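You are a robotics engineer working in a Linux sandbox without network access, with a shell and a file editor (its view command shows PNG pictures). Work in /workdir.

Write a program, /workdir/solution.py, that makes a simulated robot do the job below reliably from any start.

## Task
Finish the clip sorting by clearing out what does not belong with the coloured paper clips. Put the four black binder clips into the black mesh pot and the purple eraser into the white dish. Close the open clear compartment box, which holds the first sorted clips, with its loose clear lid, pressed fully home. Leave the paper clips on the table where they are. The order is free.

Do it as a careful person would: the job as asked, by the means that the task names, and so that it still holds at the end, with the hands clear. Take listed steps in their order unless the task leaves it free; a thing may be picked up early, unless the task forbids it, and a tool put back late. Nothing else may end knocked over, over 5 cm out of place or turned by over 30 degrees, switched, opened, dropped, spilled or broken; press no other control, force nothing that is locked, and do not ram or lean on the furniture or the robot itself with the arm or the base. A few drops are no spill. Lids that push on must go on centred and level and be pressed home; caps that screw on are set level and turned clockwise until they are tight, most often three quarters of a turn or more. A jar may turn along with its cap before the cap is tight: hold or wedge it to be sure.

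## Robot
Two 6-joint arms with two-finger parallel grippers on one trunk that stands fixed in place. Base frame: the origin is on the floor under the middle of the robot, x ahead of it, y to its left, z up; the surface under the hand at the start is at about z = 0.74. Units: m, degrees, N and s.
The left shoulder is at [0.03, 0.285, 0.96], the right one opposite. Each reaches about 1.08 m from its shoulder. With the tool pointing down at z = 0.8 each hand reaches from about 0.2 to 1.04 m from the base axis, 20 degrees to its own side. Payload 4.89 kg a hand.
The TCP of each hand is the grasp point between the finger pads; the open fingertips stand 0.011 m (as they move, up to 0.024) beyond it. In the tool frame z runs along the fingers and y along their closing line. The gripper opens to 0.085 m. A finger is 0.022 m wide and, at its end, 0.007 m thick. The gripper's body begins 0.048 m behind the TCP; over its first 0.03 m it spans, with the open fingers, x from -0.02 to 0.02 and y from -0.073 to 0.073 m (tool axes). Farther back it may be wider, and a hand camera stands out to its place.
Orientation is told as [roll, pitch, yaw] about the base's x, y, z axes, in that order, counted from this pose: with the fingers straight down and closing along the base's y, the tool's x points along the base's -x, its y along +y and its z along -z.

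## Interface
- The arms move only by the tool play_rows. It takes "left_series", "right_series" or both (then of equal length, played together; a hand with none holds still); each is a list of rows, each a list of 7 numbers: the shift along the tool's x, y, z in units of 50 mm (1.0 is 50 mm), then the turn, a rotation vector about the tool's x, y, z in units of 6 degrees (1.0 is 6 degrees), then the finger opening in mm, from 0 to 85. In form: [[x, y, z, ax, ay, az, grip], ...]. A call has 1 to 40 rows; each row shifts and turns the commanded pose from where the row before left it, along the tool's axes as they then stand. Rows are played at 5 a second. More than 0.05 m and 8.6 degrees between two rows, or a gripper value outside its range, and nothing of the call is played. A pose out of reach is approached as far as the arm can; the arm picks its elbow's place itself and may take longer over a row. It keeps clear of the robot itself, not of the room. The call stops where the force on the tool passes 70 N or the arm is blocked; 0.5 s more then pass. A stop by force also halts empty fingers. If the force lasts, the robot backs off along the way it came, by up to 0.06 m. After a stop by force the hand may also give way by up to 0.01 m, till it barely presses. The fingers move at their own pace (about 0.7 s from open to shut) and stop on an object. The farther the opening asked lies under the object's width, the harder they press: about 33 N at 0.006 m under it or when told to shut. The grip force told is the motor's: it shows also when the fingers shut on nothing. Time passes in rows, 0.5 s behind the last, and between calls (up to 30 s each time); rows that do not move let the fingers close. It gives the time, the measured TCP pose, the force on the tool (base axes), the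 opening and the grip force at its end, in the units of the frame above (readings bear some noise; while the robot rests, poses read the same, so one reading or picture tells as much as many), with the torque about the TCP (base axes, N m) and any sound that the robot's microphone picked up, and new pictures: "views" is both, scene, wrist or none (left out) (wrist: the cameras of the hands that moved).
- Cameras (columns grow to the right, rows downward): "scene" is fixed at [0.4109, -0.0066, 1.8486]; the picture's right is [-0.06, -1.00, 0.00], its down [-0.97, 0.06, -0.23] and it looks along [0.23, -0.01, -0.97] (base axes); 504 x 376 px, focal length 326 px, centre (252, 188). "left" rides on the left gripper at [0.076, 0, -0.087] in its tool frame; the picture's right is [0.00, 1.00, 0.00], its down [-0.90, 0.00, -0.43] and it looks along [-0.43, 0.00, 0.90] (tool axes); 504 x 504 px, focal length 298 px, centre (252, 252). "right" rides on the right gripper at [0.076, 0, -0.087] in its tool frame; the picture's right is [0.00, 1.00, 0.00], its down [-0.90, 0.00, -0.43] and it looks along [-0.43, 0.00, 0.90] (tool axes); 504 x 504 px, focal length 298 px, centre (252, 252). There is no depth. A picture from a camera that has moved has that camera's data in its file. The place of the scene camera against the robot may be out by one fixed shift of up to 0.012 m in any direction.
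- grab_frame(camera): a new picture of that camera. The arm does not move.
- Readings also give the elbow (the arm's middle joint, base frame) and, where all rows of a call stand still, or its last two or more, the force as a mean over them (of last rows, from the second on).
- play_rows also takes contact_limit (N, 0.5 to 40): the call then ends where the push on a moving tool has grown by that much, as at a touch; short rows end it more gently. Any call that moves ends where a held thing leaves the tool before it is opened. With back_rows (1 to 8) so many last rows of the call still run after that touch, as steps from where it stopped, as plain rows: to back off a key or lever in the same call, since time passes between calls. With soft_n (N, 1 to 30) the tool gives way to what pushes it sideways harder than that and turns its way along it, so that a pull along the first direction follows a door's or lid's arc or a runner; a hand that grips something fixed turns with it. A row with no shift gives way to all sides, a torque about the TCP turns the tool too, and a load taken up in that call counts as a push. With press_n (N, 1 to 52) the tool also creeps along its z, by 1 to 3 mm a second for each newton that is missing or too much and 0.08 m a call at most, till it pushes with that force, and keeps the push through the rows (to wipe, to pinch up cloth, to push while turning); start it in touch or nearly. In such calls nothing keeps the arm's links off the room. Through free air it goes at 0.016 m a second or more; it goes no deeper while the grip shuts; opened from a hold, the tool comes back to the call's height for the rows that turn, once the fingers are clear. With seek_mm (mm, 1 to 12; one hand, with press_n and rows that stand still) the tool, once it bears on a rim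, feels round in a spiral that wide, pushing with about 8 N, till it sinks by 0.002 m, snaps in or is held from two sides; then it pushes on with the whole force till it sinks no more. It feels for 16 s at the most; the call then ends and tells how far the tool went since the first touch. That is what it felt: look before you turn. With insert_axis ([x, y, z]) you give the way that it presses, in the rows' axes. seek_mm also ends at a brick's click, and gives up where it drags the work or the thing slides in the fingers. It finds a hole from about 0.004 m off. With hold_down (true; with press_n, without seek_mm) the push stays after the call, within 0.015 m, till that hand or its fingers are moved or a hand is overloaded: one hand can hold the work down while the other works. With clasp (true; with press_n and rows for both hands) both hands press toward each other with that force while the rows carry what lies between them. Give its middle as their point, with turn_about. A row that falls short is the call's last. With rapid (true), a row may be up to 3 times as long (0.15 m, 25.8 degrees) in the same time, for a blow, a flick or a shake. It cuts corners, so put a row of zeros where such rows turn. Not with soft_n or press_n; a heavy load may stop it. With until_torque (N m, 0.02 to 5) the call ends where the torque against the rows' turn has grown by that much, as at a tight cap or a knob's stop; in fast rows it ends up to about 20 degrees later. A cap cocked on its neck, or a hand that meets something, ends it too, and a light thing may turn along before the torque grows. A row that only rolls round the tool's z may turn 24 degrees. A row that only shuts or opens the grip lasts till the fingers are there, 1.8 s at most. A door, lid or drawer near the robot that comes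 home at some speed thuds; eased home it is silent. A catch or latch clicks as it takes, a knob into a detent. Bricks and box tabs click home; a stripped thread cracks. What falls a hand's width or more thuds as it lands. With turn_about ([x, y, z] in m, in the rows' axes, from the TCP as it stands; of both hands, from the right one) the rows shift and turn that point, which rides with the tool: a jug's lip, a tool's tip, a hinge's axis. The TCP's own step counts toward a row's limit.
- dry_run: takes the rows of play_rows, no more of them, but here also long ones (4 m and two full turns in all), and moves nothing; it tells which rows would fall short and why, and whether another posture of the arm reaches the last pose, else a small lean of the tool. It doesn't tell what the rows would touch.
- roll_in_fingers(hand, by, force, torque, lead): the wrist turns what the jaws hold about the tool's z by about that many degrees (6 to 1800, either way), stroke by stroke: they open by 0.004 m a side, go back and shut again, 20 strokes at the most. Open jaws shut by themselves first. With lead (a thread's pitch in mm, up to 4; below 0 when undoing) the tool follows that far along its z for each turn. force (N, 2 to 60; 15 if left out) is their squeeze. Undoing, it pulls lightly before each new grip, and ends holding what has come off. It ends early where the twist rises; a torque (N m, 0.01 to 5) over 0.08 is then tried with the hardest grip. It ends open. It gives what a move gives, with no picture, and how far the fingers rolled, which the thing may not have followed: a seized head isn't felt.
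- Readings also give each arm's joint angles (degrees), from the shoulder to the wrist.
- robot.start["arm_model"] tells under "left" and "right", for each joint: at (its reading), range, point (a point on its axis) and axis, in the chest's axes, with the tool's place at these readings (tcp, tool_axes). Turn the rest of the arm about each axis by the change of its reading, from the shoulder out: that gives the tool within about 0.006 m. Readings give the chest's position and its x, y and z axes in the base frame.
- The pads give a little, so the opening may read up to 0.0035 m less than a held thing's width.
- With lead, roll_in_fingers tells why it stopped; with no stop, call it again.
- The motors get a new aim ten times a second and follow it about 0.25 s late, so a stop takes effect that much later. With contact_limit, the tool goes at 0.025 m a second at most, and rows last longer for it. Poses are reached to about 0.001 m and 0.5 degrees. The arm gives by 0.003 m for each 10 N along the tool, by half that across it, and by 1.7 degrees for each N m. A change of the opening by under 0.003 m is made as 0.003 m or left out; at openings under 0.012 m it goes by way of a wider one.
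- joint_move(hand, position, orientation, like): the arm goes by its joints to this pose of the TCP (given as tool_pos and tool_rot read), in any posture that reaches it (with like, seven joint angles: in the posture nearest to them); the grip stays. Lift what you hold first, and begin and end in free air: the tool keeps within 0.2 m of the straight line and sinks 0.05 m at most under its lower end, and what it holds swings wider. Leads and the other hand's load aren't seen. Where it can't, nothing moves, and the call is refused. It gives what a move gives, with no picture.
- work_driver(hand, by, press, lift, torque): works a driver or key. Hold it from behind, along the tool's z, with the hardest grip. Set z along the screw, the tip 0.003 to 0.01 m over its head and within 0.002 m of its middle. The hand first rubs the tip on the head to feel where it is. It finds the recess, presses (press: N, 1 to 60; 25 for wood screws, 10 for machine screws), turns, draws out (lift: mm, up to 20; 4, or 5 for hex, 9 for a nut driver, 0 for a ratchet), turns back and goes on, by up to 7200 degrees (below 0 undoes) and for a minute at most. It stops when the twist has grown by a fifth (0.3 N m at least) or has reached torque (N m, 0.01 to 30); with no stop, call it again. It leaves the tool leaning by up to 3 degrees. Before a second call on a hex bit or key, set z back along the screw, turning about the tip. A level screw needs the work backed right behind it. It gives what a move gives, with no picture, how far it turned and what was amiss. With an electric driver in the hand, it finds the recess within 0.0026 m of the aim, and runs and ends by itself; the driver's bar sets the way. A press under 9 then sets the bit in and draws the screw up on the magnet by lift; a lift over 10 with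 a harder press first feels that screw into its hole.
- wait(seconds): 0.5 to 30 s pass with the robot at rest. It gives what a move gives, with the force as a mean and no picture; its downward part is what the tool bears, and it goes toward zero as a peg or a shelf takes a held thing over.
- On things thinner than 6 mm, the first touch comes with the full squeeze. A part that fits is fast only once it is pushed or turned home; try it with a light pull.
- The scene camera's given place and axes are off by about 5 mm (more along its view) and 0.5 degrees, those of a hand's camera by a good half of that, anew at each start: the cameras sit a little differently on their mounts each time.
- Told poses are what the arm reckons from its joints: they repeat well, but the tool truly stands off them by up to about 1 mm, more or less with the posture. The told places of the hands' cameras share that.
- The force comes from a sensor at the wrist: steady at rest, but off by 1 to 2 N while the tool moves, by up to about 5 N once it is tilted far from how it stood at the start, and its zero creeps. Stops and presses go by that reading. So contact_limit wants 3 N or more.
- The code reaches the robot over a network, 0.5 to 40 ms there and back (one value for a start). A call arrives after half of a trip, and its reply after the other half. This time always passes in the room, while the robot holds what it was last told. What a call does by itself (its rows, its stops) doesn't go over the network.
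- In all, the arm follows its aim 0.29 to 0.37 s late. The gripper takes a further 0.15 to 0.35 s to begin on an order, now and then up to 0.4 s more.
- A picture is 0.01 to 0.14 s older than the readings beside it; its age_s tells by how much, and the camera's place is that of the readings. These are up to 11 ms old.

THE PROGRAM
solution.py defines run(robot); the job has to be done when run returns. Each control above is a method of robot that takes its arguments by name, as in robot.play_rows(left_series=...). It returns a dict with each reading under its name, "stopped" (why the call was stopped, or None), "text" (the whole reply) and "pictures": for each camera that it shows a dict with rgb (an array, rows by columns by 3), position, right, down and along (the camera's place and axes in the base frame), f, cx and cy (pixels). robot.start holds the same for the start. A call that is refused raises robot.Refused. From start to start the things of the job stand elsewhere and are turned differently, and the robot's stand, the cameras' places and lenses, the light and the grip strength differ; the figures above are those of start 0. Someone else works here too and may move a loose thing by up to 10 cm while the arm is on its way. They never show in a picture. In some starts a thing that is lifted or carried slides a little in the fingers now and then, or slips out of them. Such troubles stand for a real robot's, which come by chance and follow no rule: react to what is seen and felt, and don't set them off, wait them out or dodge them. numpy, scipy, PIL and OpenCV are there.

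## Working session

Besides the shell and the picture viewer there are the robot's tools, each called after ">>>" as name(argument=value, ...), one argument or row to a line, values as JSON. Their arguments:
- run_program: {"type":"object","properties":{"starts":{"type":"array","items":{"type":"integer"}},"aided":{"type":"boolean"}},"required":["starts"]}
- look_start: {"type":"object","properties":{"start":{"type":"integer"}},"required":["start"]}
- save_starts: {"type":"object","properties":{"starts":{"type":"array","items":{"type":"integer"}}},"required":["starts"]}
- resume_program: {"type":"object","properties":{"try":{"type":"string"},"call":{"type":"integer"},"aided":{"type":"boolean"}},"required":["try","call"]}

Start 0 reads:
time_s: 0.0
left_tool_pos: [0.5317, 0.1779, 1.0986]
left_tool_rot: [0.0, 0.0, 0.0]
left_contact_force: [0.0, 0.0, 0.0]
left_moment: [0.0, 0.0, 0.0]
left_gripper_width: 0.0853
left_gripper_force: 0.1
left_joint angles: [12.5, 3.2, 0.0, 93.2, 96.4, 90.0, 12.6]
left_elbow: [0.082, 0.4081, 1.3839]
right_tool_pos: [0.6567, -0.3344, 1.0817]
right_tool_rot: [0.0, 0.0, 0.0]
right_contact_force: [0.0, 0.0, 0.0]
right_moment: [0.0, 0.0, 0.0]
right_gripper_width: 0.0853
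right_gripper_force: 0.1
right_joint angles: [-4.7, 13.5, 0.0, 83.8, 97.3, 90.0, -4.6]
right_elbow: [0.159, -0.421, 1.373]
chest position: [0.0001, -0.0, 0.9599]
chest axes: [[1.0, -0.0002, 0.0], [0.0002, 1.0, 0.0], [0.0, 0.0, 1.0]]
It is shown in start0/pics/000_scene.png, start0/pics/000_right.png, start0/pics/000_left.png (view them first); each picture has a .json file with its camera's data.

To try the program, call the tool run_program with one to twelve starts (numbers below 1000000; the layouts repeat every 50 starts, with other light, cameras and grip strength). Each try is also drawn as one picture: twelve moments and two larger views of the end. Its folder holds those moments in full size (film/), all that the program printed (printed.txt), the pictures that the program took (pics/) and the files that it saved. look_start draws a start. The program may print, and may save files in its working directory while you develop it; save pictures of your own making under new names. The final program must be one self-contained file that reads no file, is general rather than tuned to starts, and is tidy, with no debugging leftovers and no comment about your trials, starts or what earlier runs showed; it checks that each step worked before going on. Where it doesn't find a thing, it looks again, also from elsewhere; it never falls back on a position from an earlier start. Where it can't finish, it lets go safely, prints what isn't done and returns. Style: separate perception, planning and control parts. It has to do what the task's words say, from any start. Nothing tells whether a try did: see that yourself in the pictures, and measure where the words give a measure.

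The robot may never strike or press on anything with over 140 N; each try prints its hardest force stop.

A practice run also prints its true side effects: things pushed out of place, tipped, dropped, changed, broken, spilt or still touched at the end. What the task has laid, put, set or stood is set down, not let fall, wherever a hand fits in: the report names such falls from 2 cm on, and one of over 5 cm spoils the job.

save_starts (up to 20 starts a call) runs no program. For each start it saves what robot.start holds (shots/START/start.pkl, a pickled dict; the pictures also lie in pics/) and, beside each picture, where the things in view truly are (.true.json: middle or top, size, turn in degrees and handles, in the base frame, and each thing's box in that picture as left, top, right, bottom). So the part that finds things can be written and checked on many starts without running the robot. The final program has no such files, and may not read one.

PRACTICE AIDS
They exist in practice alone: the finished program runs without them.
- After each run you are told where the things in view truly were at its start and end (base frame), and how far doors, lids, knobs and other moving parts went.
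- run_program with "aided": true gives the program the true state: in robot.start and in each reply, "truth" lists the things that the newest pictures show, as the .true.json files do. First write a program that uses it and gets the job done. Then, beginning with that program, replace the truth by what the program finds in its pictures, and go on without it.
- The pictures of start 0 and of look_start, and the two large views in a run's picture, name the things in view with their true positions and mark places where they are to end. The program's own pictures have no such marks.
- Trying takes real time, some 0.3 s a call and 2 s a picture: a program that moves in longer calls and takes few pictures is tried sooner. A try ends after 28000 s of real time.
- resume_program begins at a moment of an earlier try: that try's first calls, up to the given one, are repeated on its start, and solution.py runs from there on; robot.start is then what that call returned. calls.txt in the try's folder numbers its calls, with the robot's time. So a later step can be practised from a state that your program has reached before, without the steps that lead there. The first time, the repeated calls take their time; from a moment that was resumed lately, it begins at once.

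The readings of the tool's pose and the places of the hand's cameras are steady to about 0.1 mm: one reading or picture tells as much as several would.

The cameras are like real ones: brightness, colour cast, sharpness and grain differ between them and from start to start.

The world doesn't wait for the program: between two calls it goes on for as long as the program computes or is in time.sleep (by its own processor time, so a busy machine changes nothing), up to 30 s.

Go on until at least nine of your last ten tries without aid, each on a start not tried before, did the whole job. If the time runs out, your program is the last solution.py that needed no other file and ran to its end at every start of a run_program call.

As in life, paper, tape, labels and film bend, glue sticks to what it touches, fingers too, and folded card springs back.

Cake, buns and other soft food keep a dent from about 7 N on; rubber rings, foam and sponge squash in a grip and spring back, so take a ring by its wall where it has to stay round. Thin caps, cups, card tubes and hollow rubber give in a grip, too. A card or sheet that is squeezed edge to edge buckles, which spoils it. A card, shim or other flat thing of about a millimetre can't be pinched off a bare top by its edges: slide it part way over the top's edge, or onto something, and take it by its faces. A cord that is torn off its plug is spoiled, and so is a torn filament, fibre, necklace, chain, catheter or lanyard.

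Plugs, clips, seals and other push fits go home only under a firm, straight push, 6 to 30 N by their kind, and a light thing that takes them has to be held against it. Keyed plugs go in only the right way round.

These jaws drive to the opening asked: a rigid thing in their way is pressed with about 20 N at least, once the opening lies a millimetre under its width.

```bash
cd /workdir; ls -laR . | head -50; cat start0/pics/*.json; nproc; free -g; python3 -c "import cv2,scipy,numpy,PIL;print(cv2.__version__,scipy.__version__,numpy.__version__,PIL.__version__)"; python3 --version
```

```text
.:
total 16
drwxr-xr-x  4 agent agent 4096 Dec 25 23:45 .
drwxr-xr-x 22 root  root  4096 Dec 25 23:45 ..
drwxr-xr-x  2 agent agent 4096 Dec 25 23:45 pics
drwxr-xr-x  3 agent agent 4096 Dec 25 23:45 start0

./pics:
total 8
drwxr-xr-x 2 agent agent 4096 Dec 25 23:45 .
drwxr-xr-x 4 agent agent 4096 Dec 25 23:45 ..

./start0:
total 12
drwxr-xr-x 3 agent agent 4096 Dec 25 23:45 .
drwxr-xr-x 4 agent agent 4096 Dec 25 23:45 ..
drwxr-xr-x 2 agent agent 4096 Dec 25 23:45 pics

./start0/pics:
total 940
drwxr-xr-x 2 agent agent   4096 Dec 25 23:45 .
drwxr-xr-x 3 agent agent   4096 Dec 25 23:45 ..
-rw-r--r-- 1 agent agent    193 Jan  1  1970 000_left.json
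-rw-r--r-- 1 agent agent 325929 Jan  1  1970 000_left.png
-rw-r--r-- 1 agent agent    191 Jan  1  1970 000_right.json
-rw-r--r-- 1 agent agent 305235 Jan  1  1970 000_right.png
-rw-r--r-- 1 agent agent    200 Jan  1  1970 000_scene.json
-rw-r--r-- 1 agent agent 306480 Jan  1  1970 000_scene.png
{"position": [0.4555, 0.178, 1.1852], "right": [-0.0002, 1.0, 0.0013], "down": [0.9024, -0.0004, 0.431], "along": [0.431, 0.0013, -0.9024], "f": 297.6, "cx": 252.0, "cy": 252.0, "age_s": 0.014}{"position": [0.58, -0.3351, 1.168], "right": [0.0005, 1.0, 0.0006], "down": [0.902, -0.0007, 0.4318], "along": [0.4318, 0.0003, -0.902], "f": 297.6, "cx": 252.0, "cy": 252.0, "age_s": 0.016}{"position": [0.4109, -0.0066, 1.8486], "right": [-0.0589, -0.9983, 0.0], "down": [-0.9714, 0.0573, -0.2305], "along": [0.2301, -0.0136, -0.9731], "f": 325.9, "cx": 252.0, "cy": 188.0, "age_s": 0.099}2
               total        used        free      shared  buff/cache   available
Mem:               3           0           3           0           0           3
Swap:              0           0           0
4.12.0 1.16.1 2.3.5 12.3.0
Python 3.13.15
```

View /workdir/start0/pics/000_scene.png

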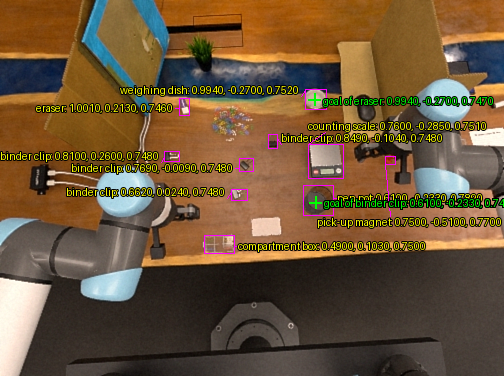

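View /workdir/start0/pics/000_right.png

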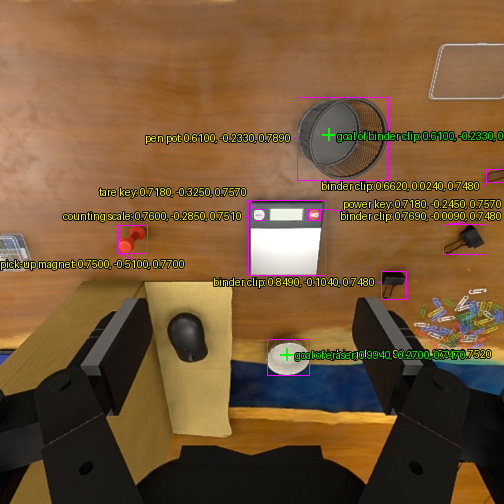

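View /workdir/start0/pics/000_left.png

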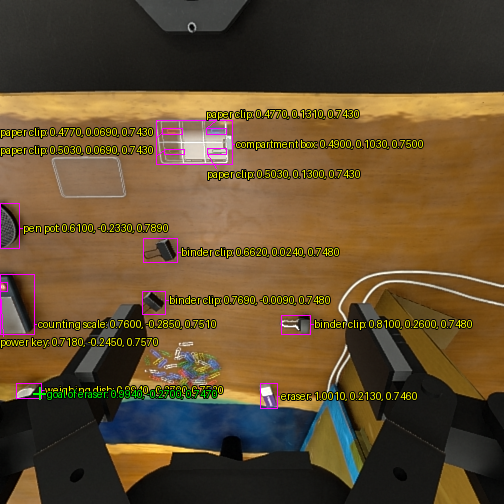

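>>> save_starts(
  starts=[0,1,2,3,4,5,6,7,8,9,10,11,12,13,14,15,16,17,18,19],
)

```text
shots/0: start.pkl, pics/000_scene.true.json, pics/000_right.true.json, pics/000_left.true.json
shots/1: start.pkl, pics/000_scene.true.json, pics/000_right.true.json, pics/000_left.true.json
shots/2: start.pkl, pics/000_scene.true.json, pics/000_right.true.json, pics/000_left.true.json
shots/3: start.pkl, pics/000_scene.true.json, pics/000_right.true.json, pics/000_left.true.json
shots/4: start.pkl, pics/000_scene.true.json, pics/000_right.true.json, pics/000_left.true.json
shots/5: start.pkl, pics/000_scene.true.json, pics/000_right.true.json, pics/000_left.true.json
shots/6: start.pkl, pics/000_scene.true.json, pics/000_right.true.json, pics/000_left.true.json
shots/7: start.pkl, pics/000_scene.true.json, pics/000_right.true.json, pics/000_left.true.json
shots/8: start.pkl, pics/000_scene.true.json, pics/000_right.true.json, pics/000_left.true.json
shots/9: start.pkl, pics/000_scene.true.json, pics/000_right.true.json, pics/000_left.true.json
shots/10: start.pkl, pics/000_scene.true.json, pics/000_right.true.json, pics/000_left.true.json
shots/11: start.pkl, pics/000_scene.true.json, pics/000_right.true.json, pics/000_left.true.json
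shots/12: start.pkl, pics/000_scene.true.json, pics/000_right.true.json, pics/000_left.true.json
shots/13: start.pkl, pics/000_scene.true.json, pics/000_right.true.json, pics/000_left.true.json
shots/14: start.pkl, pics/000_scene.true.json, pics/000_right.true.json, pics/000_left.true.json
shots/15: start.pkl, pics/000_scene.true.json, pics/000_right.true.json, pics/000_left.true.json
shots/16: start.pkl, pics/000_scene.true.json, pics/000_right.true.json, pics/000_left.true.json
shots/17: start.pkl, pics/000_scene.true.json, pics/000_right.true.json, pics/000_left.true.json
shots/18: start.pkl, pics/000_scene.true.json, pics/000_right.true.json, pics/000_left.true.json
shots/19: start.pkl, pics/000_scene.true.json, pics/000_right.true.json, pics/000_left.true.json
```

>>> look_start(
  start=1,
)

```text
time_s: 0.0
left_tool_pos: [0.6582, 0.2301, 1.0795]
left_tool_rot: [0.0, 0.0, 0.0]
left_contact_force: [0.0, 0.0, 0.0]
left_moment: [0.0, 0.0, 0.0]
left_gripper_width: 0.0853
left_gripper_force: 0.0
left_joint angles: [5.3, 16.9, 0.0, 79.6, 96.6, 90.0, 5.3]
left_elbow: [0.183, 0.402, 1.3672]
right_tool_pos: [0.5303, -0.1816, 1.1299]
right_tool_rot: [0.0, 0.0, 0.0]
right_contact_force: [0.0, 0.0, 0.0]
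right_moment: [0.0, 0.0, 0.0]
right_gripper_width: 0.0853
right_gripper_force: 0.2
right_joint angles: [12.2, 2.5, 0.0, 89.4, 91.8, 90.0, 12.2]
right_elbow: [0.0761, -0.409, 1.3851]
chest position: [0.0001, -0.0001, 0.96]
chest axes: [[1.0, 0.0, 0.0], [0.0, 1.0, 0.0], [0.0, 0.0, 1.0]]
pictures: runs/002_start1/pics/000_scene.png, runs/002_start1/pics/000_right.png, runs/002_start1/pics/000_left.png
```

```bash
cd /workdir; ls -R shots/0 runs; cat shots/0/pics/000_scene.true.json; echo; cat shots/0/pics/000_left.true.json; echo; python3 -c "
import pickle
d=pickle.load(open('shots/0/start.pkl','rb'))
for k,v in d.items():
    if k=='pictures':
        for c,p in v.items(): print(c,{a:(b if a!='rgb' else (b.shape,b.dtype)) for a,b in p.items()})
    else: print(k,':',v)
"
```

```text
runs:
002_start1

runs/002_start1:
pics

runs/002_start1/pics:
000_left.json
000_left.png
000_right.json
000_right.png
000_scene.json
000_scene.png

shots/0:
pics
start.pkl

shots/0/pics:
000_left.json
000_left.png
000_left.true.json
000_right.json
000_right.png
000_right.true.json
000_scene.json
000_scene.png
000_scene.true.json
{"time_s": 0.0, "things": [{"name": "compartment box", "centre": [0.49, 0.103, 0.75], "size": [0.099, 0.055, 0.021], "yaw": -90.0, "tilt": 0, "foot_top_z": [0.74, 0.761], "box": [204, 235, 234, 253]}, {"name": "binder clip", "centre": [0.849, -0.104, 0.748], "size": [0.032, 0.053, 0.017], "yaw": -92.0, "tilt": 0, "foot_top_z": [0.74, 0.757], "box": [268, 134, 277, 148]}, {"name": "pen pot", "centre": [0.61, -0.233, 0.789], "size": [0.08, 0.08, 0.098], "yaw": 86.0, "tilt": 0, "foot_top_z": [0.74, 0.838], "box": [303, 185, 333, 215]}, {"name": "binder clip", "centre": [0.769, -0.009, 0.748], "size": [0.032, 0.053, 0.017], "yaw": -139.0, "tilt": 0, "foot_top_z": [0.74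, 0.757], "box": [239, 158, 253, 171]}, {"name": "binder clip", "centre": [0.81, 0.26, 0.748], "size": [0.032, 0.053, 0.017], "yaw": -178.0, "tilt": 0, "foot_top_z": [0.74, 0.757], "box": [164, 151, 179, 161]}, {"name": "binder clip", "centre": [0.662, 0.024, 0.748], "size": [0.032, 0.053, 0.017], "yaw": -162.0, "tilt": 0, "foot_top_z": [0.74, 0.757], "box": [231, 189, 247, 200]}, {"name": "eraser", "centre": [1.001, 0.213, 0.746], "size": [0.062, 0.022, 0.012], "yaw": -164.0, "tilt": 0, "foot_top_z": [0.74, 0.752], "box": [179, 98, 189, 115]}, {"name": "weighing dish", "centre": [0.994, -0.27, 0.752], "size": [0.078, 0.076, 0.025], "yaw": -13.0, "tilt": 0, "foot_top_z": [0.74, 0.765], "box": [305, 89, 326, 109]}, {"name": "tare key", "centre": [0.718, -0.325, 0.757], "handles": [[0.718, -0.325, 0.759]], "moves": "slides", "axis": [0.0, 0.0, -1.0], "now": -0.0, "shut_open": [0.0, 0.002]}, {"name": "power key", "centre": [0.718, -0.245, 0.757], "handles": [[0.718, -0.245, 0.759]], "moves": "slides", "axis": [0.0, 0.0, -1.0], "now": -0.0, "shut_open": [0.0, 0.002]}, {"name": "counting scale", "centre": [0.76, -0.285, 0.751], "size": [0.11, 0.12, 0.022], "yaw": -90.0, "tilt": 0, "foot_top_z": [0.74, 0.761], "box": [308, 144, 343, 178]}, {"name": "paper clip", "centre": [0.503, 0.13, 0.743], "size": [0.028, 0.008, 0.001], "yaw": -90.0, "tilt": 0, "foot_top_z": [0.742, 0.743]}, {"name": "paper clip", "centre": [0.477, 0.131, 0.743], "size": [0.028, 0.008, 0.001], "yaw": -90.0, "tilt": 0, "foot_top_z": [0.742, 0.743]}, {"name": "paper clip", "centre": [0.503, 0.069, 0.743], "size": [0.028, 0.008, 0.001], "yaw": -90.0, "tilt": 0, "foot_top_z": [0.742, 0.743]}, {"name": "paper clip", "centre": [0.477, 0.069, 0.743], "size": [0.028, 0.008, 0.001], "yaw": -90.0, "tilt": 0, "foot_top_z":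 [0.742, 0.743]}, {"name": "pick-up magnet", "centre": [0.75, -0.51, 0.77], "size": [0.024, 0.024, 0.06], "yaw": -90.0, "tilt": 0, "foot_top_z": [0.74, 0.8], "box": [385, 156, 395, 164]}]}
{"time_s": 0.0, "things": [{"name": "compartment box", "centre": [0.49, 0.103, 0.75], "size": [0.099, 0.055, 0.021], "yaw": -90.0, "tilt": 0, "foot_top_z": [0.74, 0.761], "box": [156, 120, 232, 164]}, {"name": "binder clip", "centre": [0.849, -0.104, 0.748], "size": [0.032, 0.053, 0.017], "yaw": -92.0, "tilt": 0, "foot_top_z": [0.74, 0.757]}, {"name": "pen pot", "centre": [0.61, -0.233, 0.789], "size": [0.08, 0.08, 0.098], "yaw": 86.0, "tilt": 0, "foot_top_z": [0.74, 0.838], "box": [0, 203, 19, 248]}, {"name": "binder clip", "centre": [0.769, -0.009, 0.748], "size": [0.032, 0.053, 0.017], "yaw": -139.0, "tilt": 0, "foot_top_z": [0.74, 0.757], "box": [142, 291, 165, 314]}, {"name": "binder clip", "centre": [0.81, 0.26, 0.748], "size": [0.032, 0.053, 0.017], "yaw": -178.0, "tilt": 0, "foot_top_z": [0.74, 0.757], "box": [281, 315, 310, 334]}, {"name": "binder clip", "centre": [0.662, 0.024, 0.748], "size": [0.032, 0.053, 0.017], "yaw": -162.0, "tilt": 0, "foot_top_z": [0.74, 0.757], "box": [143, 238, 177, 262]}, {"name": "eraser", "centre": [1.001, 0.213, 0.746], "size": [0.062, 0.022, 0.012], "yaw": -164.0, "tilt": 0, "foot_top_z": [0.74, 0.752], "box": [260, 383, 277, 408]}, {"name": "weighing dish", "centre": [0.994, -0.27, 0.752], "size": [0.078, 0.076, 0.025], "yaw": -13.0, "tilt": 0, "foot_top_z": [0.74, 0.765], "box": [16, 383, 41, 398]}, {"name": "tare key", "centre": [0.718, -0.325, 0.757], "handles": [[0.718, -0.325, 0.759]], "moves": "slides", "axis": [0.0, 0.0, -1.0], "now": -0.0, "shut_open": [0.0, 0.002]}, {"name": "power key", "centre": [0.718, -0.245, 0.757], "handles": [[0.718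, -0.245, 0.759]], "moves": "slides", "axis": [0.0, 0.0, -1.0], "now": -0.0, "shut_open": [0.0, 0.002], "box": [0, 282, 7, 291]}, {"name": "counting scale", "centre": [0.76, -0.285, 0.751], "size": [0.11, 0.12, 0.022], "yaw": -90.0, "tilt": 0, "foot_top_z": [0.74, 0.761], "box": [0, 274, 34, 334]}, {"name": "paper clip", "centre": [0.503, 0.13, 0.743], "size": [0.028, 0.008, 0.001], "yaw": -90.0, "tilt": 0, "foot_top_z": [0.742, 0.743], "box": [207, 148, 226, 154]}, {"name": "paper clip", "centre": [0.477, 0.131, 0.743], "size": [0.028, 0.008, 0.001], "yaw": -90.0, "tilt": 0, "foot_top_z": [0.742, 0.743], "box": [206, 128, 226, 134]}, {"name": "paper clip", "centre": [0.503, 0.069, 0.743], "size": [0.028, 0.008, 0.001], "yaw": -90.0, "tilt": 0, "foot_top_z": [0.742, 0.743], "box": [164, 149, 184, 154]}, {"name": "paper clip", "centre": [0.477, 0.069, 0.743], "size": [0.028, 0.008, 0.001], "yaw": -90.0, "tilt": 0, "foot_top_z": [0.742, 0.743], "box": [162, 128, 182, 134]}, {"name": "pick-up magnet", "centre": [0.75, -0.51, 0.77], "size": [0.024, 0.024, 0.06], "yaw": -90.0, "tilt": 0, "foot_top_z": [0.74, 0.8]}]}
stopped : None
text : time_s: 0.0
left_tool_pos: [0.5317, 0.1779, 1.0986]
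left_tool_rot: [0.0, 0.0, 0.0]
left_contact_force: [0.0, 0.0, 0.0]
left_moment: [0.0, 0.0, 0.0]
left_gripper_width: 0.0853
left_gripper_force: 0.1
left_joint angles: [12.5, 3.2, 0.0, 93.2, 96.4, 90.0, 12.6]
left_elbow: [0.082, 0.4081, 1.3839]
right_tool_pos: [0.6567, -0.3344, 1.0817]
right_tool_rot: [0.0, 0.0, 0.0]
right_contact_force: [0.0, 0.0, 0.0]
right_moment: [0.0, 0.0, 0.0]
right_gripper_width: 0.0853
right_gripper_force: 0.1
right_joint angles: [-4.7, 13.5, 0.0, 83.8, 97.3, 90.0, -4.6]
right_elbow: [0.159, -0.421, 1.373]
chest position: [0.0001, -0.0, 0.9599]
chest axes: [[1.0, -0.0002, 0.0], [0.0002, 1.0, 0.0], [0.0, 0.0, 1.0]]
time_s : 0.0
left_tool_pos : [0.5317, 0.1779, 1.0986]
left_tool_rot : [0.0, 0.0, 0.0]
left_contact_force : [0.0, 0.0, 0.0]
left_moment : [0.0, 0.0, 0.0]
left_gripper_width : 0.0853
left_gripper_force : 0.1
left_joint angles : [12.5, 3.2, 0.0, 93.2, 96.4, 90.0, 12.6]
left_elbow : [0.082, 0.4081, 1.3839]
right_tool_pos : [0.6567, -0.3344, 1.0817]
right_tool_rot : [0.0, 0.0, 0.0]
right_contact_force : [0.0, 0.0, 0.0]
right_moment : [0.0, 0.0, 0.0]
right_gripper_width : 0.0853
right_gripper_force : 0.1
right_joint angles : [-4.7, 13.5, 0.0, 83.8, 97.3, 90.0, -4.6]
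right_elbow : [0.159, -0.421, 1.373]
chest position : [0.0001, -0.0, 0.9599]
chest axes : [[1.0, -0.0002, 0.0], [0.0002, 1.0, 0.0], [0.0, 0.0, 1.0]]
scene {'position': array([ 0.4109, -0.0066,  1.8486]), 'right': array([-0.0589, -0.9983,  0.    ]), 'down': array([-0.9714,  0.0573, -0.2305]), 'along': array([ 0.2301, -0.0136, -0.9731]), 'f': 325.9, 'cx': 252.0, 'cy': 188.0, 'age_s': 0.099, 'rgb': ((376, 504, 3), dtype('uint8'))}
right {'position': array([ 0.58  , -0.3351,  1.168 ]), 'right': array([5.e-04, 1.e+00, 6.e-04]), 'down': array([ 9.020e-01, -7.000e-04,  4.318e-01]), 'along': array([ 4.318e-01,  3.000e-04, -9.020e-01]), 'f': 297.6, 'cx': 252.0, 'cy': 252.0, 'age_s': 0.016, 'rgb': ((504, 504, 3), dtype('uint8'))}
left {'position': array([0.4555, 0.178 , 1.1852]), 'right': array([-2.0e-04,  1.0e+00,  1.3e-03]), 'down': array([ 9.024e-01, -4.000e-04,  4.310e-01]), 'along': array([ 0.431 ,  0.0013, -0.9024]), 'f': 297.6, 'cx': 252.0, 'cy': 252.0, 'age_s': 0.014, 'rgb': ((504, 504, 3), dtype('uint8'))}
arm_model : {'left': {'at': [12.53, 3.19, 0.0, 93.22, 96.39, 90.01, 12.55], 'range': [[-170.0, 170.0], [-95.0, 112.0], [0.0, 0.0], [2.0, 164.0], [-66.0, 273.0], [-170.0, 170.0], [-175.0, 175.0]], 'point': [[0.06, 0.42, 0.0], [0.0301, 0.2853, 0.0], [0.0301, 0.2853, 0.0], [0.0816, 0.408, 0.4243], [0.4619, 0.3235, 0.3806], [0.4343, 0.1995, 0.3806], [0.5319, 0.1778, 0.2805]], 'axis': [[0.0, 0.0, -1.0], [0.217, 0.9762, 0.0], [0.0, 0.0, 0.0], [0.217, 0.9762, 0.0], [-0.217, -0.9762, 0.0], [0.9762, -0.217, -0.0003], [0.0003, -0.0003, 1.0]], 'slides': [False, False, False, False, False, False, False], 'tcp': [0.5319, 0.1779, 0.1385], 'tool_axes': [[-1.0, -0.0003, 0.0003], [-0.0003, 1.0, 0.0003], [-0.0003, 0.0003, -1.0]]}, 'right': {'at': [-4.66, 13.45, 0.0, 83.82, 97.3, 90.02, -4.63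], 'range': [[-170.0, 170.0], [-95.0, 112.0], [0.0, 0.0], [2.0, 164.0], [-66.0, 273.0], [-170.0, 170.0], [-175.0, 175.0]], 'point': [[0.06, -0.42, 0.0], [0.0712, -0.2825, 0.0], [0.0712, -0.2825, 0.0], [0.1591, -0.4211, 0.4133], [0.5467, -0.4527, 0.3637], [0.557, -0.3261, 0.3637], [0.6567, -0.3343, 0.2637]], 'axis': [[0.0, 0.0, 1.0], [0.0813, 0.9967, 0.0], [0.0, 0.0, 0.0], [0.0813, 0.9967, 0.0], [-0.0813, -0.9967, 0.0], [-0.9967, 0.0813, -0.0005], [0.0005, -0.0004, -1.0]], 'slides': [False, False, False, False, False, False, False], 'tcp': [0.6568, -0.3343, 0.1217], 'tool_axes': [[-1.0, 0.0006, -0.0005], [0.0006, 1.0, -0.0004], [0.0005, -0.0004, -1.0]]}}
```

View /workdir/runs/002_start1/pics/000_scene.png

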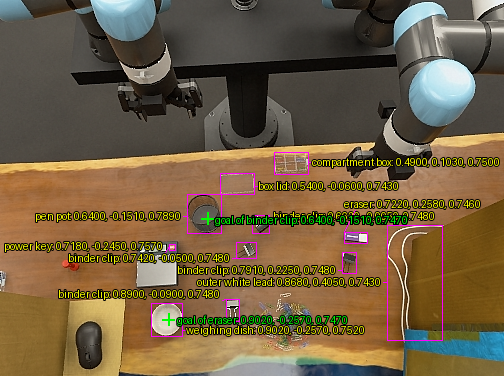

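>>> save_starts(
  starts=[20,21,22,23,24,25,26,27,28,29],
)

```text
shots/20: start.pkl, pics/000_scene.true.json, pics/000_right.true.json, pics/000_left.true.json
shots/21: start.pkl, pics/000_scene.true.json, pics/000_right.true.json, pics/000_left.true.json
shots/22: start.pkl, pics/000_scene.true.json, pics/000_right.true.json, pics/000_left.true.json
shots/23: start.pkl, pics/000_scene.true.json, pics/000_right.true.json, pics/000_left.true.json
shots/24: start.pkl, pics/000_scene.true.json, pics/000_right.true.json, pics/000_left.true.json
shots/25: start.pkl, pics/000_scene.true.json, pics/000_right.true.json, pics/000_left.true.json
shots/26: start.pkl, pics/000_scene.true.json, pics/000_right.true.json, pics/000_left.true.json
shots/27: start.pkl, pics/000_scene.true.json, pics/000_right.true.json, pics/000_left.true.json
shots/28: start.pkl, pics/000_scene.true.json, pics/000_right.true.json, pics/000_left.true.json
shots/29: start.pkl, pics/000_scene.true.json, pics/000_right.true.json, pics/000_left.true.json
```

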